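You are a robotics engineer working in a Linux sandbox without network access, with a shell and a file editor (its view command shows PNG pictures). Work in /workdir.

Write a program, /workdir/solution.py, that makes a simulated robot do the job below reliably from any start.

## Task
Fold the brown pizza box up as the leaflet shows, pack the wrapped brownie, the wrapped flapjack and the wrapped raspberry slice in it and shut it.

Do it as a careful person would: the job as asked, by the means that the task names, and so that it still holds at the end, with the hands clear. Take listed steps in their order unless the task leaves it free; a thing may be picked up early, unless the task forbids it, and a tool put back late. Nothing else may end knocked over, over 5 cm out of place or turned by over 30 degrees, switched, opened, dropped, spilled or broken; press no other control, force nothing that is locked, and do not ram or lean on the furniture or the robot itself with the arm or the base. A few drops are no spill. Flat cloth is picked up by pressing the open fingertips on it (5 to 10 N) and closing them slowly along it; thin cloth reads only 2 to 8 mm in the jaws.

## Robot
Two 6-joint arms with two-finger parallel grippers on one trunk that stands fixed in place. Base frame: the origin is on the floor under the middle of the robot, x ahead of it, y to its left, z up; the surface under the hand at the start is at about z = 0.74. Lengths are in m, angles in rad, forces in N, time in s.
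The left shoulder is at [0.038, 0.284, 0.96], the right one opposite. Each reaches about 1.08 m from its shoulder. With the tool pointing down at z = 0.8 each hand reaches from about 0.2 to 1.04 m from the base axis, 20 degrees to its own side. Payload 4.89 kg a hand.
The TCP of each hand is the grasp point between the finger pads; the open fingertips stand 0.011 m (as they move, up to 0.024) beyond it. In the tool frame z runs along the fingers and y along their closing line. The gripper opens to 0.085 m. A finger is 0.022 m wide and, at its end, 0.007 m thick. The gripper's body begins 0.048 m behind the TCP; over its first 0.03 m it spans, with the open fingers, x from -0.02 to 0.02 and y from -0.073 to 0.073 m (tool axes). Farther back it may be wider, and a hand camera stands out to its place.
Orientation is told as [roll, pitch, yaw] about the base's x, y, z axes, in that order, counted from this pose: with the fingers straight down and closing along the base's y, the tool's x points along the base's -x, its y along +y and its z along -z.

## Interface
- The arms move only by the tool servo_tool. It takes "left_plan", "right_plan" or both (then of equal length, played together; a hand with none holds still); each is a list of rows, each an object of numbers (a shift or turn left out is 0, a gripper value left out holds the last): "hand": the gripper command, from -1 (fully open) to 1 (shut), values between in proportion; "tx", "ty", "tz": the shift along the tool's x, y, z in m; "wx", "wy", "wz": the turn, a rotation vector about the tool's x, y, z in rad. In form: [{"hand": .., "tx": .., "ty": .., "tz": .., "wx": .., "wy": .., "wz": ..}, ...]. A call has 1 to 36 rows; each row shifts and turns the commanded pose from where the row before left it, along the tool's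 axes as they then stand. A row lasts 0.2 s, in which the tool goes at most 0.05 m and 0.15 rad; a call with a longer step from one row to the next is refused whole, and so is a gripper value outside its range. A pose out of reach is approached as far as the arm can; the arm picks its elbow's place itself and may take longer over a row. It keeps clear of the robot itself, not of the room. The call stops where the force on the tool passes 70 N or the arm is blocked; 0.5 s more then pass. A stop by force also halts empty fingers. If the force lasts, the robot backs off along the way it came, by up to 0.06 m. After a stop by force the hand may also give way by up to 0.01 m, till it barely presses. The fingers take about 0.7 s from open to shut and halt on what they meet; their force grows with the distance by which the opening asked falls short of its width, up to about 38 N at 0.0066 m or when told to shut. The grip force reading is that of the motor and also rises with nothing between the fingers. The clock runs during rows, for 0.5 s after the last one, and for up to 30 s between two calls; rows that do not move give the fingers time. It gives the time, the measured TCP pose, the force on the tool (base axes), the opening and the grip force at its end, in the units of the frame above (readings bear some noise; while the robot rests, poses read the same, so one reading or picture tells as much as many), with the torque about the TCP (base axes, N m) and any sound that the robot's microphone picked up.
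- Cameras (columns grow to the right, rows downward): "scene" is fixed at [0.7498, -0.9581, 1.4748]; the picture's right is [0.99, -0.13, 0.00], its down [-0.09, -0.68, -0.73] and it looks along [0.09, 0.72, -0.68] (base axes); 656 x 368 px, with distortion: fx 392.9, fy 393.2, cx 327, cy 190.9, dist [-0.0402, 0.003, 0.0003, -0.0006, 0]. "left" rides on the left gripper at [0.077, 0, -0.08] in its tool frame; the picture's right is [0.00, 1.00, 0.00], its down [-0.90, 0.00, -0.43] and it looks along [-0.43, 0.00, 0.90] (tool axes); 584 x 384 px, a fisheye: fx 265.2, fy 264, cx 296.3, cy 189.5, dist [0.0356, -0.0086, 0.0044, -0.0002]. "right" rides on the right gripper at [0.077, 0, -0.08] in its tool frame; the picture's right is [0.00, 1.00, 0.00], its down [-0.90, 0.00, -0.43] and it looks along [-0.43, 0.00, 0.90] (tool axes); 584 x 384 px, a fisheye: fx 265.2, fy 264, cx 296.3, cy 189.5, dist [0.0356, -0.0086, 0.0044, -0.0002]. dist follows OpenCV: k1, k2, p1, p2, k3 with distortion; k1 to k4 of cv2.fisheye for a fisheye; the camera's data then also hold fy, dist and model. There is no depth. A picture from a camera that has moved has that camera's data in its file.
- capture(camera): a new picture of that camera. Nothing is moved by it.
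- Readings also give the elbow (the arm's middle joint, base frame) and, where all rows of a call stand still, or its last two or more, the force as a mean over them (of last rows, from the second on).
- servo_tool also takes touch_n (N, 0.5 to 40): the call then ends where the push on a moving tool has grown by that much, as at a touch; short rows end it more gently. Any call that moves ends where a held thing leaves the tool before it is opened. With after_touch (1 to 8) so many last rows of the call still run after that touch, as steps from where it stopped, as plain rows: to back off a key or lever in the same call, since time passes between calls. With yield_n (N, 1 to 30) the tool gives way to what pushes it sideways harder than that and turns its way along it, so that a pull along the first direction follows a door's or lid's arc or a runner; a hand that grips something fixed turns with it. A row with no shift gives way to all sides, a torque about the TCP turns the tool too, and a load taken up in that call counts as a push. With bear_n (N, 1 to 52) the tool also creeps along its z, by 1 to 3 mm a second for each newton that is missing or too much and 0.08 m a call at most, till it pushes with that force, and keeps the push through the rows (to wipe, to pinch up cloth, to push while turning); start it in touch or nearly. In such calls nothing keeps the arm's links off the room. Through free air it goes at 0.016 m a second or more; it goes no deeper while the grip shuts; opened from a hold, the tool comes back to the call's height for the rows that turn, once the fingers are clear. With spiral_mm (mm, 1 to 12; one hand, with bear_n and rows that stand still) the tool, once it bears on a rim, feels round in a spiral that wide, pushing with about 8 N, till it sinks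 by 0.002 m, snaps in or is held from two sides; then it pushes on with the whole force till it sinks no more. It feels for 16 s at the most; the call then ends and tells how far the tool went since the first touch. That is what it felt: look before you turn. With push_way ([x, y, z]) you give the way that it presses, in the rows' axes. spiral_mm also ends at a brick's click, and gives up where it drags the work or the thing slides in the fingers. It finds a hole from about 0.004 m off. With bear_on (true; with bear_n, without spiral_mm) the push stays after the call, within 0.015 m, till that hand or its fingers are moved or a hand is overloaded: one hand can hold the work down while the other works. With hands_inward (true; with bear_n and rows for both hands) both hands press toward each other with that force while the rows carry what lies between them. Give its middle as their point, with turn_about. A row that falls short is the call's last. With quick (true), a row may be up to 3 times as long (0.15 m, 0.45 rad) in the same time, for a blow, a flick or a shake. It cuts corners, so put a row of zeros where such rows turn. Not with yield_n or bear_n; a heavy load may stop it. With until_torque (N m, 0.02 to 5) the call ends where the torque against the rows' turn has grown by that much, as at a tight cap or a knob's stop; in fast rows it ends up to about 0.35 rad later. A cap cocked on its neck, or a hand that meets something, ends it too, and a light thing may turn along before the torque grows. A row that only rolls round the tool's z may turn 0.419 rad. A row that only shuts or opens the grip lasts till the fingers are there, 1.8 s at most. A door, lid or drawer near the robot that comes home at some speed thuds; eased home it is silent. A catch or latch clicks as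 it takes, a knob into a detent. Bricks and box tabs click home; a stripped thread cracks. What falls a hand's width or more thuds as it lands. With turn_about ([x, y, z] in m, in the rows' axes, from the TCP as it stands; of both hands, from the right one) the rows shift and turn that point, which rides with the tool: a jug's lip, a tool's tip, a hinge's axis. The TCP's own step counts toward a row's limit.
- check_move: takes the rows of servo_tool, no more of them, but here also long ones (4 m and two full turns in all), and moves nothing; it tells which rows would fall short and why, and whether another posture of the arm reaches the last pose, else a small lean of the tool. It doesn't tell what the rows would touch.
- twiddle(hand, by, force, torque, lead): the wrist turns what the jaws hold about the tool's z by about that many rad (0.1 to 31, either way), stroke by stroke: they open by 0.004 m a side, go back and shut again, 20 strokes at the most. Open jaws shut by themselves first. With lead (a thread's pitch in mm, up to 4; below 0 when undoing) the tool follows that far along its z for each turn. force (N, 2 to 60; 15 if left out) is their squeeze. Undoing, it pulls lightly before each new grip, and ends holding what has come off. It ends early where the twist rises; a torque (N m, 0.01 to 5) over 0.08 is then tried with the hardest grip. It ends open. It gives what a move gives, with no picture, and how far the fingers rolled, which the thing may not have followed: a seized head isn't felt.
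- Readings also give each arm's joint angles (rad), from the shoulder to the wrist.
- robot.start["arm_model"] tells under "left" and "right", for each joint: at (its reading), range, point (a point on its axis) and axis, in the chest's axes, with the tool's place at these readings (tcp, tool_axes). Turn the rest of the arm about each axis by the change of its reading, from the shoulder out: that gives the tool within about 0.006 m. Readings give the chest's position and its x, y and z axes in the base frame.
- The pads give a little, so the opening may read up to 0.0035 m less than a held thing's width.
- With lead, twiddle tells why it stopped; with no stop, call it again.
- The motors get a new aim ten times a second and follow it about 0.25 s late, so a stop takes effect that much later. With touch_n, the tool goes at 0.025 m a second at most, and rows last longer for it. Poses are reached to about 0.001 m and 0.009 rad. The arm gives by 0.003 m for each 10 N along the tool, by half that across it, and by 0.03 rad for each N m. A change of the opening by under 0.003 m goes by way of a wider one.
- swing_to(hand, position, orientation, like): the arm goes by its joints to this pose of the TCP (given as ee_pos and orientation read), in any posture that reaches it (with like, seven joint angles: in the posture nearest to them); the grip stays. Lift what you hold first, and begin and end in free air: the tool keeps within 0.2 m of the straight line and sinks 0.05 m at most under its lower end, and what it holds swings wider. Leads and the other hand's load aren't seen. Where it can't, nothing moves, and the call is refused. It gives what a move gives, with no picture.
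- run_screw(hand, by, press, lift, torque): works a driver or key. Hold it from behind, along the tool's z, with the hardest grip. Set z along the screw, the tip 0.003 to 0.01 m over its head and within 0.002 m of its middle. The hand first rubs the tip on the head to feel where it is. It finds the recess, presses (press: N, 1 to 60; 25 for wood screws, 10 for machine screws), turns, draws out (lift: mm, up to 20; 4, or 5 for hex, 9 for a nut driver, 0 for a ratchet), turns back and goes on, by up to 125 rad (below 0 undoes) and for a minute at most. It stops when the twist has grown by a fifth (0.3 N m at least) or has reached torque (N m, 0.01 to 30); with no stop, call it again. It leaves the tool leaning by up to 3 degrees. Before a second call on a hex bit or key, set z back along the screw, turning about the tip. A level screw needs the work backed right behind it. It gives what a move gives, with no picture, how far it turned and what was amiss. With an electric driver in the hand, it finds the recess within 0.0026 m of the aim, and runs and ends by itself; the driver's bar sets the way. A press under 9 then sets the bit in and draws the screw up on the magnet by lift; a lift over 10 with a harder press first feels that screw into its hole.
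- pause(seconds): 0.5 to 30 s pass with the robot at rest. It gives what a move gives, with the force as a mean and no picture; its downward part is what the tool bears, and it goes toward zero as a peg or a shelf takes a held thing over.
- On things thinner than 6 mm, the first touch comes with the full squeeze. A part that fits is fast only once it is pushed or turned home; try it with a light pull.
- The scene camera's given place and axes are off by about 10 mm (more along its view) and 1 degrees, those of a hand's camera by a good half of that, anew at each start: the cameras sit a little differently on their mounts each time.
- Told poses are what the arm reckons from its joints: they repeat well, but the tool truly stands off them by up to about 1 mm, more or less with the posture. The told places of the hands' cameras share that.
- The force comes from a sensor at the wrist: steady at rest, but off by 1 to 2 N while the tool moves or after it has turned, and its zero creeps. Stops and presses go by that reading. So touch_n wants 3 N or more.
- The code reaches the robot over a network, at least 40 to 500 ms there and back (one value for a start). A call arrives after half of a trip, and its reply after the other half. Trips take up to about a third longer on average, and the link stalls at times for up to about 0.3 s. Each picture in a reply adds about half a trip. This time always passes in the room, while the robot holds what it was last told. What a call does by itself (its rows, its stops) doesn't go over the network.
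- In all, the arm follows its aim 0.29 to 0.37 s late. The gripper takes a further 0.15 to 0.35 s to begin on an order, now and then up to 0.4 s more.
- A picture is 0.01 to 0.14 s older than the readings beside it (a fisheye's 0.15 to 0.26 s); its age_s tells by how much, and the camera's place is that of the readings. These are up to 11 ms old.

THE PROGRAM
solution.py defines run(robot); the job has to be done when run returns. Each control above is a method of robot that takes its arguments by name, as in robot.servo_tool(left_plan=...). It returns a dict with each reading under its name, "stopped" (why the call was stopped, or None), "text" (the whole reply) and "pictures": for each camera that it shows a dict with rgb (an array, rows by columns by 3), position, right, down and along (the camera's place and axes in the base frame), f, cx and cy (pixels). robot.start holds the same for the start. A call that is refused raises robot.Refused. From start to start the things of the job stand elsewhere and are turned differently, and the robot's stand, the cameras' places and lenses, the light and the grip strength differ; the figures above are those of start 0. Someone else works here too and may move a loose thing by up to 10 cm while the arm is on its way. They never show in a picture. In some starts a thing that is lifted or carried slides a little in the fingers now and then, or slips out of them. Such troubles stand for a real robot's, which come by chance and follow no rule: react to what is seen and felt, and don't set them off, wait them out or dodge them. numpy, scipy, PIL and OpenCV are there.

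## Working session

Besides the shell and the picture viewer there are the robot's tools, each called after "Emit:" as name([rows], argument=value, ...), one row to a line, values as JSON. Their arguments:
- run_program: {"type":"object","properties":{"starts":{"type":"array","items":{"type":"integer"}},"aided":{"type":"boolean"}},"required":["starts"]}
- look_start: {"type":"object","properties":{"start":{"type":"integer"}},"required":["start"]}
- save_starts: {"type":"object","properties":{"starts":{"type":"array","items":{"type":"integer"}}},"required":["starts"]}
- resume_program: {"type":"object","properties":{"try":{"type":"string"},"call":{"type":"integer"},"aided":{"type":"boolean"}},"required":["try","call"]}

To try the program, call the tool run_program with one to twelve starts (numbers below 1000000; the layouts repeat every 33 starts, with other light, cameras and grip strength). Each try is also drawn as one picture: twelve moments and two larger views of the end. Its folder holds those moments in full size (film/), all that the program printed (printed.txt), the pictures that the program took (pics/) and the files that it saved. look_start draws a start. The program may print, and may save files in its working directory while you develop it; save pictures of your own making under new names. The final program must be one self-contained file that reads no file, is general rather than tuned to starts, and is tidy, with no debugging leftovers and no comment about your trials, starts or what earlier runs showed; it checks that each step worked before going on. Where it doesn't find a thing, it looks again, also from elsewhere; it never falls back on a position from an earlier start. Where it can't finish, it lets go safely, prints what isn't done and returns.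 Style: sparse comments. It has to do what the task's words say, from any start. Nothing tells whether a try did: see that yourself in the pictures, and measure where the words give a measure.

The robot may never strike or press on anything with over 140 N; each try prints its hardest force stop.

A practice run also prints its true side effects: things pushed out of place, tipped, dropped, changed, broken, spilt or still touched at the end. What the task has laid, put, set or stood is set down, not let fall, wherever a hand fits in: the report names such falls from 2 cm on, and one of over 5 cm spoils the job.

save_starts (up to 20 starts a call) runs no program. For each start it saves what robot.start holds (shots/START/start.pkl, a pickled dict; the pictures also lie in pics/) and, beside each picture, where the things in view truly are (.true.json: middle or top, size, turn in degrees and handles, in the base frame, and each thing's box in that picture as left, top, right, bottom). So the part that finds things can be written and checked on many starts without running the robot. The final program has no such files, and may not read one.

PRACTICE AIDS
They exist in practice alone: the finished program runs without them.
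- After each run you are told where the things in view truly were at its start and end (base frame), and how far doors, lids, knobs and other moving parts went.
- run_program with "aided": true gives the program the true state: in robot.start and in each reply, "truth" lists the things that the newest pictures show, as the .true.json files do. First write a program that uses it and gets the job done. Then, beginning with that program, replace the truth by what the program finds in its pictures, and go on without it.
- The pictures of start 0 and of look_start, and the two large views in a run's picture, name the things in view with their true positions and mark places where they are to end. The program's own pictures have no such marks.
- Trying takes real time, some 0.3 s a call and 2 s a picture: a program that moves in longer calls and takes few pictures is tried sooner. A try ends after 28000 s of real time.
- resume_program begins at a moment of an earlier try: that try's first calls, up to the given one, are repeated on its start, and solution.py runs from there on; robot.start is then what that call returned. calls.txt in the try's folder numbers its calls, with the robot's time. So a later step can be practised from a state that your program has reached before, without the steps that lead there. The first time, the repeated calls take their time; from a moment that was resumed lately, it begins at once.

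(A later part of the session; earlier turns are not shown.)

```bash
cd /workdir && cat dev/fold.py dev/main.py dev/aid.py
```

```text
class Folding:
    """The leaflet's folds. Card springs back by some two fifths, so each fold is bent well past its angle."""

    def __init__(self, scene):
        self.scene, self.arms = scene, scene.arms

    def pose(self, *args):
        return self.scene.box.pose(*args)

    def hold(self, hand, x, y, lean=20, z=CARD, newtons=45):
        """Press the card down with both fingertips, leaning away from the other hand."""
        side, low = OUTWARD[hand], z + 11 * unit(lean)[1]
        pose = lambda up: self.pose((x, y, low + up), 180 - 90 * side, (0, side * lean), OPEN)
        self.arms.travel(hand, pose(max(65 - z, 20)), self.scene.air())
        self.scene.check()
        self.arms.follow(hand, [pose(max(65 - z, 20))])
        if self.arms.lower(hand, pose(0)) > 6:
            raise Trouble("something is in the way on the box")
        self.arms.bear(hand, newtons)

    def pry(self, hand, hinge, out, length, camera):
        """Raise a flat panel by the friction of one pad on its edge. Gives the hinge's place as felt."""
        arms, hinge, out = self.arms, np.array(hinge, float), np.array(out, float)

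        def pad(along, z):
            return self.pose((*(hinge + along * out), z), camera, 4.5 * out, OPEN, out)

        def pushed():
            return (arms.force(hand) - zero) @ self.scene.box.axes[:, :2] @ out

        arms.travel(hand, pad(length + 7, 70), self.scene.air(95))
        self.scene.check()
        if arms.lower(hand, pad(length + 7, 3)) > 3:
            raise Trouble("something is in the way beside the box")
        zero, at = arms.force(hand), length - 5.0
        arms.follow(hand, [pad(length + 5, -1.8), pad(at, -1.8)], step=0.006)
        for _ in range(5):
            if pushed() > 13.5:
                break
            at -= np.clip((16 - pushed()) / 2.0, 1.0, 5.0)
            arms.follow(hand, [pad(at, -1.8)])
        felt = (arms.pose(hand)[0] - pad(length, 0)[0]) @ self.scene.box.axes[:, :2] @ out / MM
        felt = felt if pushed() > 8 and abs(felt) < 8 else -1.0
        arms.follow(hand, [pad(felt + u, v) for u, v in ((at - felt) * unit(a) * [1, 0.92] for a in np.linspace(5, 52, 10))])
        return hinge + (felt + 0.5) * out

    def bend(self, hinge, out, length, camera, top, seconds, lean=4):
        """Pry a panel up with the right hand, push it over to that angle, keep it there and let it come back."""
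        out = np.array(out, float)
        hinge = self.pry("right", hinge, out, length, camera)

        def pad(angle):
            along, normal = unit(angle), unit(angle - 90)
            u, v = 1.5 * normal + (length * along - [1.5, 10] if angle <= 86 else (length - 10) * along - [1, 0])
            return self.pose((*(hinge + u * out), max(v + 1.5, 1.5)), camera, np.interp(angle, [90, 130], [4, lean]) * out, OPEN, out)

        self.arms.follow("right", [pad(a) for a in np.linspace(58, top, int((top - 58) / 6) + 1)])
        self.arms.wait(seconds)
        self.arms.follow("right", [pad(a) for a in np.linspace(top, 0.5 * top, 9)])
        self.arms.rise("right", self.scene.air())

    def confirm(self, hand, y, hinge, rest, least, doubt=6):
        """Look whether a panel now stands."""
        scene = self.scene
        scene.expect(hinge, rest, 90)
        scene.watch(hand, y)
        angle = scene.measure(scene.check(20)[hand], hinge, -21 if "ear" in hinge else 0, 120)
        scene.doubts[hinge] = doubt
        if angle < least:
            raise Trouble(f"the {hinge if isinstance(hinge, str) else hinge[0]} stands at only {angle:.0f} degrees")

    def side(self, sx):
        self.scene.watch("right")
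        self.hold("left", 40 if sx < 0 else -10, 50)
        self.bend((sx * SIDE_X, -25), (sx, 0), WALL, 270, 150, 12)
        for sy in (-1, 1):
            self.scene.expect(("ear", sx, sy), -6, 10)
        self.confirm("right", -130, ("side", sx), 84, 70)

    def ear(self, sx, sy):
        scene, arms = self.scene, self.arms
        hand, other = HANDS[::sy]

        def stylus(angle, off=0.0, z=10.0):
            along, normal = unit(90 + angle), unit(angle)
            x, y = [SIDE_X, EAR_Y] + 38 * along + (1.5 + off + [11, 7] @ np.abs(normal)) * normal
            return self.pose((sx * x, sy * y, z), 180, normal * [-8 if sx < 0 else 0, 24 * sy])

        if other not in arms.bearing:
            scene.watch(hand)
            self.hold(other, 0, -48 * sy)
        arms.travel(hand, stylus(0, 20, 65), scene.air(95))
        if arms.lower(hand, stylus(0, 20), 6) > 3:
            raise Trouble("something is in the way beside the ear")
        arms.follow(hand, [stylus(a) for a in np.linspace(0, 158, 20)])
        arms.wait(6)
        arms.follow(hand, [stylus(a) for a in np.linspace(158, 72, 9)])
        arms.rise(hand, scene.air(95))
        self.confirm(hand, None, ("ear", sx, sy), 90, 55, 8)

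    def nudge_side(self, sx):
        pose = lambda x: self.pose((sx * (x + 11), 60, 38), 180, (0, 22))
        self.arms.travel("left", pose(SIDE_X + 24), self.scene.air(95))
        self.arms.follow("left", [pose(SIDE_X - 1.5)] * 3 + [pose(SIDE_X + 14)], step=0.008)
        self.arms.rise("left", self.scene.air(95))

    def front(self):
        """Curl the front wall and the inner wall up together."""
        scene, arms = self.scene, self.arms
        if "right" not in arms.bearing:
            scene.watch("left")
            self.hold("right", 0, -48)
        for sx in (1, -1):
            self.nudge_side(sx)
        self.pry("left", (0, 151), (0, 1), FRONT_EDGE - 151, 180)
        way = [(172, 34), (160, 29), (153, 27)] + [[END_Y, 1.5] + 57 * unit(a) + 27 * unit(a + 90) for a in np.linspace(0, 78, 20)]
        pad = lambda y, z: self.pose((0, y - 1.5, z), 180, (0, 4), OPEN, (0, 1))
        arms.follow("left", [pad(*point) for point in way], step=0.005)
        arms.wait(2)
        arms.follow("left", [pad(110, 85), pad(150, 105)])
        scene.expect("top", 4, 5)
        scene.expect("inner", 52, 20)
        self.confirm("left", 200, "front", 40, 20, 15)

    def roll(self):
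        """Roll the inner wall over into the tray, squeeze the two walls together and press the tabs home."""
        scene, arms = self.scene, self.arms
        if "right" not in arms.bearing:
            scene.watch("left", 200)
            self.hold("right", 0, -48)
        pad = lambda y, z, lean=22, gap=48: self.pose((-46, y, z), 180, (-6, lean), gap, (0, -1))
        arms.travel("left", pad(192, 110), scene.air())
        arms.follow("left", [pad(192, 56)])
        arms.follow("left", [pad(*point) for point in [(153, 60), (126, 66), (102, 70), (80, 72), (58, 69)]], step=0.008)
        for y, z, lean in [(55, 57, 22), (58, 47, 22), (63, 38, 20), (69, 30, 16), (76, 24, 10), (82, 20, 4), (88, 16, 0)]:
            arms.follow("left", [pad(y, z, lean, (99.5 - y) / unit(lean)[0])] * 2, step=0.005)
        for _ in range(3):
            arms.gap["left"] = None
            if arms.follow("left", [self.pose((-46, 93.2, 14), 180, (-6, 0), 8.5)] * 4):
                break
        thumb = lambda z: self.pose((64, 88, z), 270, (0, -20))
        arms.rise("right", scene.air(95))
        arms.travel("right", thumb(72), scene.air(110))
        zero = arms.force("right")[2]
        for z in (60, 54, 50, 47, 44, 41, 38, 35, 32):
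            arms.follow("right", [thumb(z)], step=0.004)
            if arms.force("right")[2] - zero > (33 if arms.clicks >= 2 else 45):
                break
        arms.follow("right", [thumb(60), thumb(90)])
        arms.grip("left", 40)
        arms.rise("left", scene.air())
        arms.settle("left")
        if arms.clicks < 2:
            scene.expect("inner", 70, 30)
            scene.expect("top", 20, 30)
            scene.expect("front", 60, 30)
            raise Trouble("the tabs did not click into their slots")
        for hinge, angle in (("front", 90), ("top", 87), ("inner", 93), (("side", -1), 89), (("side", 1), 89),
                             (("ear", -1, 1), 90), (("ear", 1, 1), 90)):
            scene.expect(hinge, angle, 1.5)
        scene.watch("right")
        scene.watch("left")
        scene.check(30)

    def wing(self, sx):
        self.scene.watch("right", -380)
        self.hold("left", 22 if sx < 0 else -10, -200, 22)
        self.bend((sx * WING_X, -280), (sx, 0), WING, 270, 160, 10)
        self.confirm("right", -350, ("wing", sx), 92, 80)

    def flap(self):
        """Bent only so far that it springs against the front wall and keeps the lid shut."""
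        self.scene.watch("right", -380)
        self.hold("left", 0, -188, 25)
        self.bend((0, -LID_FRONT), (0, -1), FLAP, 180, 108, 5, 18)
        self.confirm("right", -350, "flap", 55, 42, 8)

    def steady(self):
        if "left" not in self.arms.bearing:
            self.scene.watch("right", -330)
            self.hold("left", 0, 93, 35, WALL + 1, 22)

    def lift(self):
        """Pinch the near wing and swing the lid upright."""
        scene, arms = self.scene, self.arms
        self.steady()

        def pinch(angle, back=0.0, gap=None):
            (y, z), (c, s) = [END_Y - 262, 13.5] + back * unit(125), unit(angle)
            return *self.pose((-WING_X, y * c + z * s - END_Y, 1.5 - y * s + z * c), 270, (0, angle - 35), 3)[:2], gap

        arms.travel("right", pinch(0, 55, 30), scene.air())
        if arms.lower("right", pinch(0), 6) > 4:
            raise Trouble("the fingers did not get round the wing")
        arms.grip("right", 0)
        if not 1 < arms.width("right") < 8:
            raise Trouble("the wing is not between the fingers")
        scene.expect("back", 27, 30)
        arms.follow("right", [pinch(angle) for angle in np.linspace(0, 88, 23)])
        arms.wait(8)
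        arms.grip("right", 30)
        arms.follow("right", [pinch(88, 50)])

    @staticmethod
    def on_lid(back, lid, along, off):
        """The y and z of a point so far along the lid and off its outer face, with the two hinges at these angles."""
        (y, z), (c, s) = WALL * unit(back), unit(back + lid)
        return np.array([-END_Y - y - along * c - off * s, 1.5 + z + along * s - off * c])

    def crease(self):
        """Stroke the lid over from behind, so that its own hinge takes the bend."""
        scene, arms = self.scene, self.arms
        self.steady()

        def tips(back, lid, along, lean):
            off = 1.5 + 11 * abs(unit(back + lid + lean)[1])
            return self.pose((0, *self.on_lid(back, lid, along, off)), 270, (0, -lean))

        arms.travel("right", self.pose((0, -360, 65), 270, (0, -40)), scene.air(220))
        arms.follow("right", [self.pose((0, -295, 65), 270, (0, -40))])
        arms.follow("right", [tips(*point) for point in [
            (35, 0, 165, 40), (50, 2, 165, 38), (65, 5, 160, 35), (80, 10, 140, 35), (90, 18, 100, 35),
            (92, 30, 70, 35), (92, 45, 70, 32), (91, 62, 75, 28)]], step=0.015)
        arms.wait(5)
        arms.follow("right", [tips(*point) for point in [(91, 45, 72, 32), (85, 30, 70, 35), (60, 15, 70, 35)]], step=0.015)
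        scene.expect("back", 48, 15)
        scene.expect("lid", 35, 20)

    def shut(self):
        """The right hand spans the lid and the back wall and lowers the lid; the left tucks the flap in."""
        scene, arms = self.scene, self.arms
        self.steady()

        def finger(back, lid, along):
            return self.pose((0, *self.on_lid(back, lid, along, 3) - 3.5 * unit(35)), 180, (0, -35), OPEN, (0, 1))

        def clamp(*rises, **options):
            for rise in rises:
                y = 85 * unit(rise + 11)[0] - 2
                z = 1.5 + WALL + 1.5 / unit(rise)[0] + y * np.tan(np.radians(rise))
                arms.follow("right", [self.pose((0, y - END_Y, z), 180, (0, -rise - 11), OPEN, (0, 1))], **options)

        def tuck(y, z):
            return self.pose((0, y + 10.8, z - 2.3), 90, (0, 12), OPEN)

        arms.travel("right", finger(45, 15, 75), scene.air(100))
        for point in [(65, 22, 70), (80, 27, 70), (92, 33, 68), (92, 45, 70), (91, 57, 73)]:
            arms.follow("right", [finger(*point)], step=0.012)
        clamp(25, step=0.008)
        arms.shift("left", scene.box.axes @ [0, 0.008, 0.02])
        arms.shift("left", scene.box.axes @ [0, 0.04, 0.02])
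        arms.settle("left")
        arms.travel("left", tuck(130, 78), scene.air(0))
        clamp(20, step=0.008)
        for point in [(108, 78), (100, 70), (91, 64), (82.5, 61)]:
            arms.follow("left", [tuck(*point)], step=0.005)
        clamp(16, 12, 9, step=0.003, turn=0.03)
        arms.follow("left", [tuck(100, 62), tuck(130, 90)])
        clamp(4, 1, -1, step=0.003, turn=0.03)
        arms.wait(10)
        arms.shift("right", scene.box.axes @ [0, -0.005, 0.004])
        arms.rise("right", scene.air(200))
        for hinge in ("back", "lid", "flap", ("wing", -1), ("wing", 1), ("ear", -1, -1), ("ear", 1, -1)):
            scene.expect(hinge, 90, 2)
        arms.travel("left", self.pose((0, 180, 120), 90, (0, 45), OPEN), scene.air())
        arms.wait(3)
        if scene.measure(*scene.look("left"), "lid", 30, 96) < 86:
            raise Trouble("the lid did not stay shut")


class Job:
    TRAY_Y, LID_Y = -0.065, 0.0

    def __init__(self, robot):
        self.scene = scene = Scene(robot)
        self.arms, self.handling = scene.arms, Handling(scene)
        folding, ends = Folding(scene), (-1, 1)
        self.steps = [
            ("find the blank", None, scene.survey),
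            ("find the bars", None, scene.find_bars, list(SLOTS)),
            *[("fold the sides up", self.TRAY_Y, folding.side, sx) for sx in ends],
            *[("turn the ears in", self.TRAY_Y, folding.ear, sx, sy) for sy in ends for sx in ends],
            ("fold the front wall up", self.TRAY_Y, folding.front),
            ("lock the inner wall", self.TRAY_Y, folding.roll),
            *[("fold the wings up", self.LID_Y, folding.wing, sx) for sx in ends],
            ("fold the flap up", self.LID_Y, folding.flap),
            *[("pack the " + name, self.LID_Y, self.handling.pack, name) for name in SLOTS],
            ("raise the lid", self.LID_Y, folding.lift),
            ("bend the lid over", None, folding.crease),
            ("shut the lid", None, folding.shut)]

    def let_go(self):
        """Put down what is held and lift both hands clear."""
        arms, scene = self.arms, self.scene
        if scene.held:
            self.handling.put_aside()
        for hand in HANDS:
            if 1 < arms.width(hand) < 30:
                arms.grip(hand, 36)
            arms.rise(hand, scene.air(200))
            arms.settle(hand)

    def attempt(self, title, place, step, *args):
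        scene = self.scene
        for tries in range(5):
            try:
                if tries:
                    self.let_go()
                    if scene.bars:
                        scene.find_box()
                        scene.find_bars(set(SLOTS) - set(scene.packed))
                if place is not None:
                    self.handling.arrange(place)
                step(*args)
                return True
            except (Trouble, scene.robot.Refused) as trouble:
                print(f"Could not {title} yet: {trouble}.")
        return False

    def work(self, first=0):
        for index in range(first, len(self.steps)):
            if not self.attempt(*self.steps[index]):
                print("Not done:", ", ".join(dict.fromkeys(step[0] for step in self.steps[index:])) + ".")
                break
        else:
            print("The box is folded, packed and shut.")
        try:
            self.let_go()
            for hand in self.scene.inmost():
                self.scene.go(hand, 0.5, 0.36 * OUTWARD[hand], 0.28)
        except (Trouble, self.scene.robot.Refused) as trouble:
            print(f"The hands are not back: {trouble}.")


def run(robot):
    Job(robot).work()

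import pickle, time, inspect, traceback, os
np.set_printoptions(precision=3, suppress=True, linewidth=200)
LOG = open('log.txt', 'w')
def log(*a):
    print(*a, file=LOG, flush=True)
SH = {'right side':'RS','left side':'LS','right back ear':'RBE','left back ear':'LBE','right front ear':'RFE','left front ear':'LFE','back wall':'BW','front wall':'FW','wall top':'WT','inner wall':'IW','lid':'LID','lid flap':'FLAP','right lid wing':'RW','left lid wing':'LW'}
KEY = {('side',-1):'right side',('side',1):'left side',('ear',-1,-1):'right back ear',('ear',1,-1):'left back ear',('ear',-1,1):'right front ear',('ear',1,1):'left front ear','back':'back wall','front':'front wall','lid':'lid','flap':'lid flap',('wing',-1):'right lid wing',('wing',1):'left lid wing','inner':'inner wall','top':'wall top'}
SKIP = {'call','send','follow','<genexpr>','<listcomp>','attempt','work','run','<lambda>','wrapped','<module>','take'}
class Spy:
    def __init__(s, robot):
        s.r = robot; s.start = robot.start; s.Refused = robot.Refused; s.T = {}; s.n = 0; s.said = {}; s.scene = None; s.t = 0
        s.take(robot.start)
    def take(s, r):
        o = []
        for t in r.get('truth', []):
            s.T[t['name']] = t
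            if t['name'] == 'brown pizza box': k, v = 'box', '(%d,%d,%d)%d/t%d' % (*[round(c * 1000) for c in t['centre']], wrap(t['yaw'] + 180), t['tilt'])
            elif 'now' in t: k, v = SH[t['name'][16:]], '%d' % round(t['now'])
            elif t['name'].startswith('wrapped'): k, v = t['name'][8:12], '(%d,%d,%d)%d/t%d' % (*[round(c * 1000) for c in t['centre']], t['yaw'], t['tilt'])
            else: continue
            if s.said.get(k, '0') != v: o.append(k + '=' + v)
            s.said[k] = v
        return ' '.join(o)
    def __getattr__(s, name):
        def call(**k):
            r = getattr(s.r, name)(**k); s.n += 1; s.t = r.get('t', s.t)
            f, st = inspect.currentframe(), []
            while f:
                if f.f_code.co_filename == call.__code__.co_filename and f.f_code.co_name not in SKIP: st.append(f.f_code.co_name)
                f = f.f_back
            o = ['#%d %.0fs' % (s.n, s.t), '.'.join(st[::-1][-3:])]
            if name == 'capture':
                p = r['pictures'][k['camera']]; nm = 'p%03d_%s' % (s.n, k['camera'][0]); sc = s.scene
                cv2.imwrite(nm + '.png', p['rgb'][..., ::-1]); pickle.dump(({a: p[a] for a in p if a != 'rgb'}, dict(s.T), dump(sc)), open(nm + '.pkl', 'wb')); o.append(nm)
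            for h in HANDS:
                if h + '_plan' in k:
                    p = np.array(r[h + '_ee_pos']); R = Rotation.from_euler('xyz', r[h + '_orientation']).as_matrix() @ DOWN
                    w = r[h + '_grip_width'] / MM; p = p + R[:, 2] * finger_reach(w) * MM; F = np.array(r[h + '_ft_force'])
                    if s.scene.box is not None: p = s.scene.box.local(p); F = F @ s.scene.box.axes
                    else: p = p / MM
                    o.append('%s(%.1f,%.1f,%.1f) F(%.0f,%.0f,%.0f) w%.0f' % (h[0].upper(), *p, *F, w))
            tr = s.take(r); o.append(tr)
            extra = [l for l in r['text'].split('\n') if not l.startswith(('t:', 'left_', 'right_', 'chest', 'left joints', 'right joints')) and l.strip()]
            if name != 'capture': o += [l.replace('stopped in row','stop').replace('the commanded pose is now the measured','')[:75] for l in extra]
            if name != 'pause' or tr: log(*[a for a in o if a])
            return r
        return call
def fr(f): return None if f is None else (*f.origin[:2], f.heading, f.origin[2])
def dump(sc):
    return dict(table=sc.table.height, near=sc.table.near, end=sc.table.end, box=fr(sc.box), angles=dict(sc.angles), doubts=dict(sc.doubts), bars={k: fr(v) for k, v in sc.bars.items()}, packed=list(sc.packed), held=sc.held,
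                cams={h: (c.mount.copy(), c.white) for h, c in sc.cameras.items()}, bearing=set(sc.arms.bearing), gap=dict(sc.arms.gap), aim=dict(sc.arms.aim))
def load(sc, d):
    sc.table.height, sc.table.near, sc.table.end = d['table'], d['near'], d['end']
    for k in ('angles', 'doubts', 'packed', 'held'): setattr(sc, k, d[k])
    sc.box = Frame(*d['box']) if d['box'] else None; sc.bars = {k: Frame(*v) for k, v in d['bars'].items()}
    for h, (m, w) in d['cams'].items(): sc.cameras[h].mount, sc.cameras[h].white = m, w
    sc.arms.bearing, sc.arms.gap, sc.arms.aim = d['bearing'], d['gap'], d['aim']
def hook(owner, name, after):
    old = owner[name] if isinstance(owner, dict) else getattr(owner, name)
    def wrapped(*a, **k):
        r = old(*a, **k); after(r, *a); return r
    owner.__setitem__(name, wrapped) if isinstance(owner, dict) else setattr(owner, name, wrapped)
def run(robot):
    spy = Spy(robot); resumed = robot.start.get('t', 1) > 0
    if resumed: spy.start = robot.pause(seconds=0.5)
    job = Job(spy); sc = spy.scene = job.scene; first = base = 0
    if resumed:
        first, base, d = pickle.load(open('/workdir/runs/%s/step%02d.pkl' % RESUME, 'rb')); load(sc, d); spy.n = base + 1
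    def err(b):
        T = spy.T.get('brown pizza box')
        return '' if not T else 'err %s %.1f' % (np.round((b.origin[:2] - T['centre'][:2]) / MM, 1), wrap(b.heading - T['yaw'] - 180))
    hook(globals(), 'fit_box', lambda r, v, *a: log('   fit n%d (%.1f,%.1f)%.1f q%.2f s%.2f' % (len(v), *r[0].origin[:2] * 1000, r[0].heading, r[1], r[2]), err(r[0])))
    hook(globals(), 'hinge_angle', lambda r, v, b, an, h, c: log('   angle', h, r, 'true', spy.T.get('brown pizza box ' + KEY[h], {}).get('now')))
    def bar(r, v, n, b):
        T = spy.T.get('wrapped ' + n)
        log('   bar', n[:4], np.round(r.origin[:2] * 1000), '%.0f' % r.heading, *(('err', np.round((r.origin[:2] - T['centre'][:2]) / MM, 1), '%.1f' % wrap(r.heading - T['yaw'], 180)) if T else ()))
    hook(globals(), 'fit_bar', bar)
    def say(*a, **k):
        if 'file' not in k: log('!!', *a)
        __import__('builtins').print(*a, **k)
    globals()['print'] = say
    old = job.attempt
    def attempt(*step):
        i = job.steps.index(step); log('== step', i, step[0], step[3:], 'call', spy.n, 'real %.0f' % (time.time() - t0))
        pickle.dump((i, spy.n, dump(sc)), open('step%02d.pkl' % i, 'wb'))
        if i >= LAST: return False
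        r = old(*step)
        if i == 0: log('   table', vars(sc.table), [c.mount for c in sc.cameras.values()])
        return r
    job.attempt = attempt; t0 = time.time()
    try: job.work(first)
    except Exception: log(traceback.format_exc()); raise
    log('END', spy.said)
```

```bash
cd /workdir && cat dev/sight.py && cat tmp/ed.py tmp/arr.py
```

```text
class Table:
    """The table's height, the x of its near edge and the y of its left end."""

    def __init__(self):
        self.height, self.near, self.end = 0.74, 0.0, 1.0

    def inset(self, points):
        """How far in mm the points keep from the edges."""
        return np.minimum(points[..., 0] - self.near, self.end - points[..., 1]) / MM


class Camera:
    """What is learnt of a hand's camera: how far it sits off its told place (mm, degrees) and the table's colour."""

    def __init__(self):
        self.mount, self.white = np.zeros(6), None


def tones_of(rgb):
    red, green, blue = np.moveaxis(rgb + 1e-3, -1, 0)
    return np.log(np.stack([(red + green + blue) / 3, red / green, green / blue], -1))


def warmth_of(tones):
    return tones[..., 1] + tones[..., 2]


def likeness(tones, name):
    (low, high), traits = WRAPPERS[name], cv2.blur(tones, (3, 3)) @ [[1, 0, 0], [0, 1, 1], [0, 1, -1]]
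    return np.clip(0.5 + np.min(np.minimum(traits - low, high - traits) / [0.2, 0.08, 0.04], -1), 0, 1)


class View:
    """A hand camera's picture. Its tones (brightness, red to green, green to blue) are logs relative to the table."""

    def __init__(self, picture, camera, table):
        self.picture, self.camera, self.table = picture, camera, table
        self.rgb = picture["rgb"].astype(np.float32) + 2
        spots = grid((0.68, -0.6), (0.92, 0.35), 0.005, table.height)
        if camera.white is None:
            tones = self.plan(spots).reshape(-1, 3)
            tones = tones[tones[:, 0] > np.percentile(tones[:, 0], 90) - 0.5]
            light, red, green = np.median(tones[warmth_of(tones) < np.percentile(warmth_of(tones), 10) + 0.1], 0)
            colour = np.exp([red, 0, -green])
            camera.white = colour / colour.mean() * np.exp(light)
        self.rgb /= camera.white
        tones = self.plan(spots)
        grey = tones[(np.abs(warmth_of(tones)) < 0.1) & (tones[..., 0] > -0.7), 0]
        if len(grey) > 100:
            self.rgb /= np.exp(np.median(grey))

    def eye(self, mount=None):
        mount = self.camera.mount if mount is None else mount
        axes = np.array([self.picture[key] for key in ("right", "down", "along")])
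        return self.picture["position"] + MM * mount[:3] @ axes, spin(np.radians(mount[3:])) @ axes

    def pixels(self, points, mount=None):
        eye, axes = self.eye(mount)
        lens, rays = self.picture, (points - eye) @ axes.T
        radius = np.linalg.norm(rays[..., :2], axis=-1, keepdims=True) + 1e-12
        angle = np.minimum(np.arctan2(radius, rays[..., 2:]), 1.5)
        bent = angle * np.polyval([*lens["dist"][3::-1], 1.0], angle ** 2)
        return rays[..., :2] / radius * bent * [lens["f"], lens["fy"]] + [lens["cx"], lens["cy"]]

    def crossing(self, points, ahead):
        """The pixels of points on an edge, and the way across it there."""
        at = self.pixels(points)
        across = (self.pixels(ahead) - at) @ [[0, 1], [-1, 0]]
        return at, across / (np.linalg.norm(across, axis=1, keepdims=True) + 1e-9)

    def read(self, pixels):
        return cv2.remap(self.rgb, pixels.astype(np.float32), None, cv2.INTER_LINEAR)

    def plan(self, points):
        """The tones at a grid of points."""
        return tones_of(self.read(self.pixels(points)))

    def card(self, points):
        """1 for card and -1 for none at a grid of points; 0 where it is too dark, or may be the floor."""
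        tones = self.plan(points)
        card = np.clip((warmth_of(tones) - 0.24) / 0.15, -1, self.table.inset(points) > 5)
        return card * (tones[..., 0] > -0.9)


def response(evidence, points, weights, heading, step):
    """The weighted sum of a map over a pattern of points (mm), for each place of the pattern."""
    cells = np.round(points[:, :2] @ spin(UP * np.radians(heading))[:2, :2].T * MM / step).astype(int)
    size = np.abs(cells).max(initial=1)
    kernel = np.zeros((2 * size + 1, 2 * size + 1), np.float32)
    np.add.at(kernel, (cells[:, 1] + size, cells[:, 0] + size), weights)
    return cv2.filter2D(evidence.astype(np.float32), -1, kernel, borderType=cv2.BORDER_CONSTANT)


def table_edges(view):
    """The x of the table's near edge and the y of its left end."""
    def strongest(cells):
        smooth = cv2.blur(view.plan(cells), (5, 1))
        jump = np.abs(np.roll(smooth, 3, 1) - np.roll(smooth, -3, 1)) @ [0.3, 1, 1]
        clear = (np.abs(np.roll(smooth, -4, 1)) @ [0.1, 1, 1] < 0.12) & (np.roll(smooth, 4, 1)[..., 0] > -2)
        return cells[0, 8 + np.argmax(np.median(jump * clear, 0)[8:-8])]

    near = strongest(grid((0.48, 0.0), (0.76, 0.34), 0.002, view.table.height))[0]
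    cells = grid((near + 0.01, 0.28), (near + 0.3, 0.64), 0.002, view.table.height)
    return near, strongest(cells.transpose(1, 0, 2)[:, ::-1])[1]


def search_box(views, near, angles, doubts, reach, turn):
    """The pose within that reach (m) and turn of a guess at which card lies inside the outline and table outside."""
    step = 0.005
    cells = grid(near.origin - reach - 0.42, near.origin + reach + 0.42, step, near.origin[2])
    inside = np.abs(cells - near.origin).max(-1) < reach
    layers = []
    for view in views:
        _, _, shade, normal, _ = silhouette(near.local(view.eye()[0]), angles, doubts)
        layers.append((view.card(cells), np.vstack([shade - 9 * normal, shade + 9 * normal]),
                       np.repeat([1.0, -1.0], len(shade))))
    best = -np.inf, near
    for heading in near.heading + np.arange(-turn, turn + 1, 3):
        score = np.where(inside, sum(response(*layer, heading, step) for layer in layers), -np.inf)
        if score.max() > best[0]:
            x, y, z = cells.reshape(-1, 3)[score.argmax()]
            best = score.max(), Frame(x, y, wrap(heading), z)
    return best[1]


def trace(view, box, angles, doubts, reach):
    """Looks for the card's edge within reach (mm) of the expected outline; also gives the normals where none is."""
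    points, tangent, shade, normal, doubt = silhouette(box.local(view.eye()[0]), angles, doubts)
    at, across = view.crossing(box.world(points), box.world(points + tangent))
    scale = np.sum(across * (view.pixels(box.world(np.pad(shade + normal, ((0, 0), (0, 1))))) - at), 1)
    across, scale = across * np.sign(scale)[:, None], np.abs(scale)
    offsets = np.arange(-32, 33)
    rgb = view.read(at[:, None] + offsets[:, None] * across[:, None])
    step = cv2.filter2D(rgb[..., 0] - rgb[..., 2], -1, np.float32([[1, 2, 2, 0, -2, -2, -1]]) / 5)
    tones = tones_of(cv2.blur(rgb, (3, 1)))
    inner, outer = np.roll(tones, 4, 1), np.roll(tones, -4, 1)
    lit = (inner[..., 0] > -1.3) & (outer[..., 0] > -0.9) & (scale > 0.15)[:, None]
    edge = (np.abs(warmth_of(inner) - 0.52) < 0.27) & (warmth_of(inner - outer) > 0.2)
    near = np.abs(offsets) <= np.clip((reach + 2 * doubt) * scale, 2, 26)[:, None]
    peak = (step >= np.roll(step, 1, 1)) & (step > np.roll(step, -1, 1))
    strength = step * (near & lit & peak & edge)
    rows, best = np.arange(len(at)), strength.argmax(1)
    before, top, after = (step[rows, np.clip(best + i, 0, 64)] for i in (-1, 0, 1))
    shift = offsets[best] + 0.6 + 0.5 * (before - after) / np.minimum(before - 2 * top + after, -1e-6)
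    found = strength.max(1) > 0.04
    parts = points, at + shift[:, None] * across, across, np.hypot(0.6, (0.3 + doubt) * scale), normal
    plain = view.table.inset(box.world(np.pad(shade + 6 * normal, ((0, 0), (0, 1))))) > 3
    return [part[found] for part in parts], normal[lit[:, 32] & plain & ~found]


def fit_box(views, box, angles, doubts, reaches=(10, 4, 2.5), cameras=()):
    """Refines the box's pose and the mounts of these cameras.
    Also gives the matched share of the outline, lengthwise or crosswise, whichever is less, and the pose's spread."""
    def moved(values):
        return Frame(*(box.origin[:2] + MM * values[:2]), box.heading + values[2], box.origin[2])

    def misses(values):
        frame, mounts = moved(values), dict(zip(cameras, values[3:].reshape(-1, 6)))
        errors = [np.sum((view.pixels(frame.world(points), mounts.get(view.camera)) - target) * across, 1) / spread
                  for view, ((points, target, across, spread, _), _) in zip(views, traces)]
        return np.concatenate(errors + [values / slack])

    slack = np.array([50, 50, 20] + [5, 5, 12, 0.6, 0.6, 0.6] * len(cameras))
    for reach in reaches:
        traces = [trace(view, box, angles, doubts, reach) for view in views]
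        start = np.concatenate([np.zeros(3)] + [camera.mount for camera in cameras])
        fit = least_squares(misses, start, loss="cauchy", f_scale=max(1.0, reach / 3))
        box = moved(fit.x)
        for camera, mount in zip(cameras, fit.x[3:].reshape(-1, 6)):
            camera.mount = mount
    found = np.vstack([parts[-1] for parts, _ in traces]) ** 2
    good = found[np.abs(fit.fun[:-len(slack)]) < 2].sum(0)
    seen = found.sum(0) + sum((missing ** 2).sum(0) for _, missing in traces)
    spread = np.sqrt(np.diag(np.linalg.inv(fit.jac.T @ fit.jac + 1e-6 * np.eye(len(slack)))))[:3] * [1, 1, 2]
    return box, np.min((good + 3) / (seen + 6)), spread.max()


def hinge_angle(view, box, angles, hinge, candidates):
    """The angle at which the box best covers the card that is seen, and that panel's rim shows."""
    cells, (flat, way) = grid((-320, -480), (320, 340), 2.0), rim(hinge, 3)
    card, eye = view.card(box.world(cells)), box.local(view.eye()[0])

    def score(angle):
        tried = {**angles, hinge: angle}
        at, across = view.crossing(*(box.world(folded(hinge, points, tried)) for points in (flat, flat + way)))
        light = tones_of(view.read(at[:, None] + np.arange(-6, 7)[:, None] * across[:, None]))[..., 0]
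        contrast = np.minimum(np.abs(light[:, 4:-2] - light[:, 2:-4]).max(1), 0.4) * (light[:, ::12].min(1) > -1.5)
        covered = np.sum(card * cover(eye, tried, cells[0, 0, :2], 2.0, card.shape))
        return covered + 1500 * contrast.mean() - 0.5 * abs(angle - angles.get(hinge, 0.0))

    return float(max(candidates, key=score))


def search_bar(view, name, low, high):
    """The place with that bar's colour at both ends of a white label and none round it; also how well it matches."""
    step, table = 0.003, view.table.height
    cells = grid(np.subtract(low, 0.08), np.add(high, 0.08), step, table + BAR[2] * MM)
    tones = view.plan(cells)
    colour, label = likeness(tones, name), likeness(tones, "label")
    end, middle, ring = patch((27, -15), (51, 15)), patch((-15, -15), (15, 15)), patch((-68, -32), (68, 32))
    ring = ring[np.any(np.abs(ring[:, :2]) >= (68, 32), 1)]
    best = -np.inf, None
    for heading in range(0, 180, 9):
        one, other, between, around = (response(evidence, points, 1 / len(points), heading, step) for evidence, points
                                       in ((colour, end), (colour, -end), (label, middle), (colour, ring)))
        score = np.minimum(np.minimum(one, other), 1.5 * between) - around
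        if score.max() > best[0]:
            best = score.max(), Frame(*cells.reshape(-1, 3)[score.argmax(), :2], heading, table)
    return best


def fit_bar(view, name, bar):
    """Refines a bar's pose by the middles of its two coloured ends, which lie a little under its top."""
    cells = grid((-72, -38), (73, 39), 1.0, BAR[2] - 4)
    for _ in range(2):
        colour = cv2.GaussianBlur(likeness(view.plan(bar.world(cells)), name), (0, 0), 1.5) > 0.35
        ends = [cells[colour & (side * cells[..., 0] > 12)] for side in (-1, 1)]
        if min(map(len, ends)) < 300:
            break
        one, other = (bar.world(end.mean(0)) for end in ends)
        bar = Frame(*(one + other)[:2] / 2, direction(other - one), bar.origin[2])
    return bar
def sub(f,*pairs):
    f='/workdir/dev/'+f; s=open(f).read()
    for a,b in pairs:
        assert a in s,(f,a); s=s.replace(a,b)
    open(f,'w').write(s)
exec(open('/workdir/tmp/reach.py').read().split("if __name__")[0])
rng=np.random.default_rng(0); from collections import Counter
C=Counter(); worst=99
for i in range(150):
    job=Job(Fake()); sc=job.scene; H=job.handling; sc.table.near=rng.uniform(.56,.68); sc.table.end=.4
    sc.box=b0=Frame(max(sc.table.near+.1,rng.uniform(.74,.86)),rng.uniform(-.36,-.08),rng.uniform(-180,180) if i%2 else rng.uniform(-40,40),.74)
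    goal=Frame(np.clip(sc.table.near + 0.078, 0.735, 0.755), -.065, 0, .74); tr=[]
    for n in range(13):
        if sc.box.apart(goal) < 22 and sc.box.origin[0] < 0.772 and abs(sc.box.heading) < 4.5: break
        g,sp=H.stage(H.legs(goal)[1]); f=rng.uniform(.75,.92)*CREEP
        for h in sp:
            for u,z in((0,110),(CREEP/2,0),(CREEP,110)):
                p,R,_=Frame(*sc.box.toward(g,u).world(sp[h])[:2],0,.74).pose((0,0,z),180-90*OUTWARD[h],(0,15*OUTWARD[h])); worst=min(worst,ik(h,p,R)[0])
        nb=sc.box.toward(g,f)
        if len(sp)==1: s=list(sp.values())[0]; nb=Frame(*(sc.box.origin+nb.world(s)-sc.box.world(s))[:2],sc.box.heading,.74)
        nb.heading=wrap(nb.heading); sc.box=nb; tr.append((len(sp),*np.round(nb.origin[:2]*1000).astype(int).tolist(),round(nb.heading)))
    C[i%2,n]+=1
    if n>9: print(round(sc.table.near,3),b0.origin[:2],round(b0.heading),tr[:8])
print(sorted(C.items()),worst)
```

View /workdir/start0/pics/000_scene.png

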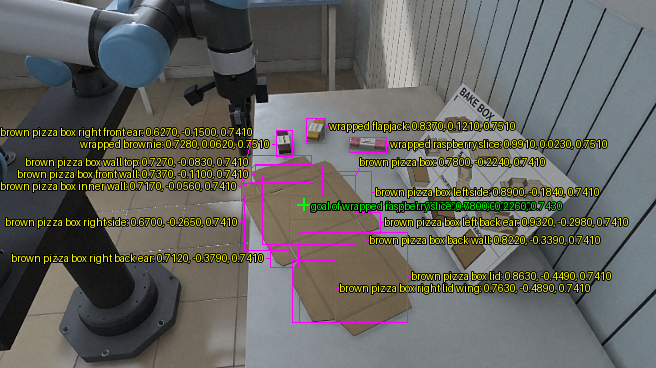

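```bash
cd /workdir && ls runs | tail -25 | tr '\n' ' '; echo; cat tmp/ld.py tmp/sl.py; for r in runs/04[0-2]*; do echo $r; ls $r | head -5 | tr '\n' ' '; grep -c . $r/log.txt; done
```

```text
036_start21 036_start3 036_start8 037_start22 037_start3 038_start22 039_start12 039_start3 039_start6 039_start8 040_start12 040_start14 040_start32 040_start6 040_start7 040_start8 041_start14 041_start8 042_start14 042_start16 042_start18 042_start19 042_start23 042_start8 043_start3 
import sys,glob,pickle,time
for f in ('core','model','sight'): exec(open(f'/workdir/dev/{f}.py').read())
np.set_printoptions(precision=2,suppress=True,linewidth=200)
def ld(path):
    p,T,d=pickle.load(open(path+'.pkl','rb')); p['rgb']=cv2.imread(path+'.png')[...,::-1]
    c=Camera(); c.mount,c.white=d['cams']['left' if path[-1]=='l' else 'right']
    t=Table(); t.height=d['table']
    if d['near']: t.near,t.end=d['near'],d['end']
    return View(p,c,t),T,d
import re,glob,sys
for r in sorted(glob.glob('/workdir/runs/'+sys.argv[1])):
    box=None;out=[]
    for l in open(r+'/log.txt'):
        m=re.search(r'box=\((-?\d+),(-?\d+),\d+\)(-?\d+)',l); new=tuple(map(int,m.groups())) if m else box
        if 'slide.bear' in l or 'slide.drag' in l: out.append('  %s -> %s  %s'%(box,new,' '.join(l.split()[3:6])))
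        box=new
    print(r[14:]); print('\n'.join(out[:6]))
runs/040_start12
calls.txt film film.png log.txt p003_r.pkl 525
runs/040_start14
calls.txt film film.png log.txt p004_r.pkl 783
runs/040_start32
calls.txt film film.png log.txt p003_r.pkl 526
runs/040_start6
calls.txt film film.png log.txt p004_r.pkl 514
runs/040_start7
calls.txt film film.png log.txt p003_r.pkl 740
runs/040_start8
calls.txt film film.png log.txt p003_r.pkl 209
runs/041_start14
calls.txt film film.png log.txt p004_r.pkl 166
runs/041_start8
calls.txt film film.png log.txt p003_r.pkl 1283
runs/042_start14
calls.txt film film.png log.txt p004_r.pkl 552
runs/042_start16
calls.txt film film.png log.txt p003_r.pkl 557
runs/042_start18
calls.txt film film.png log.txt p003_r.pkl 575
runs/042_start19
calls.txt film film.png log.txt p003_r.pkl 553
runs/042_start23
calls.txt film film.png log.txt p004_r.pkl 543
runs/042_start8
calls.txt film film.png log.txt p003_r.pkl 315
```

```bash
cd /workdir; cat tmp/reach.py
```

```text
import sys,pickle
for f in ('core','model','sight','scene','handle','fold','main'): exec(open(f'/workdir/dev/{f}.py').read())
np.set_printoptions(precision=2,suppress=True,linewidth=200)
def ik(hand,p,R):
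    s=OUTWARD[hand]; B=np.array([0.06,0.42*s,0.96]); W=p-0.242*R[:,2]-B
    r=np.hypot(W[0],W[1]); a=np.arctan2(W[1],W[0])
    h=a+s*np.arcsin(0.134/r)           # heading of the arm plane
    f=np.array([np.cos(h),np.sin(h),0]); n=np.array([-np.sin(h),np.cos(h),0])
    a5=np.cross(R[:,2],n); a5/=np.linalg.norm(a5)
    if a5@f<0: a5=-a5
    P=W-0.1*a5; d=np.hypot(P@f,P[2])
    y=np.cross(R[:,2],a5)
    j7=np.degrees(np.arctan2(-R[:,0]@y,-R[:,0]@a5))
    return (0.817-d)*1000,j7
class Fake:
    class Refused(Exception): pass
    def __init__(s):
        s.start=pickle.load(open('/workdir/shots/0/start.pkl','rb')); s.r=dict(s.start); s.log=[]
        s.P={h:(np.array(s.r[h+'_ee_pos']),DOWN.copy()) for h in HANDS}; s.r['text']='heard click click'; s.r['stopped']=None
    def servo_tool(s,**k):
        import inspect
        st=[f.function for f in inspect.stack(0)[1:9] if f.function not in('send','follow','<genexpr>','<module>','go1','travel','shift')]
        for h in HANDS:
            for row in k.get(h+'_plan',[]):
                p,R=s.P[h]; p=p+R@[row.get(a,0) for a in SHIFT]; R=R@spin([row.get(a,0) for a in TURN]); s.P[h]=p,R
                if 'hand' in row: s.r[h+'_grip_width']=max(3,np.interp(-row['hand'],[-1,-.8,-.5,0,.5,1],[0,7.7,21.3,43.2,64.4,85.2]))*MM
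                s.log.append((h,'.'.join(st[::-1]),*ik(h,p,R)))
            p,R=s.P[h]; s.r[h+'_ee_pos']=p; s.r[h+'_orientation']=Rotation.from_matrix(R@DOWN).as_euler('xyz')
        return dict(s.r)
    def pause(s,**k): return dict(s.r)
def go1(x,dy,hd):
    rb=Fake(); job=Job(rb); sc=job.scene; sc.check=lambda *a,**k:[]; sc.measure=lambda *a:90
    out={}
    for title,y,step,*args in job.steps[2:]:
        if title.startswith('pack'): continue
        if y is not None: sc.box=Frame(x,y+dy,hd,0.74)
        n=len(rb.log)
        try: step(*args)
        except Trouble as t: print(title,t)
        w=min(rb.log[n:],key=lambda l:l[2]); out[step.__name__+str(args)]=(w[2],w[0][0]+':'+w[1],max(abs(l[3]) for l in rb.log[n:]))
    return out
if __name__=='__main__':
    x=float(sys.argv[1]); res=[go1(x,dy,hd) for dy,hd in((0,0),(.012,3.5),(-.012,-3.5),(.012,-3.5),(-.012,3.5))]
    for k in res[0]: print('%-14s %5.0f worst %5.0f j7 %4.0f %s'%(k,res[0][k][0],min(r[k][0] for r in res),max(r[k][2] for r in res),res[0][k][1]))
```

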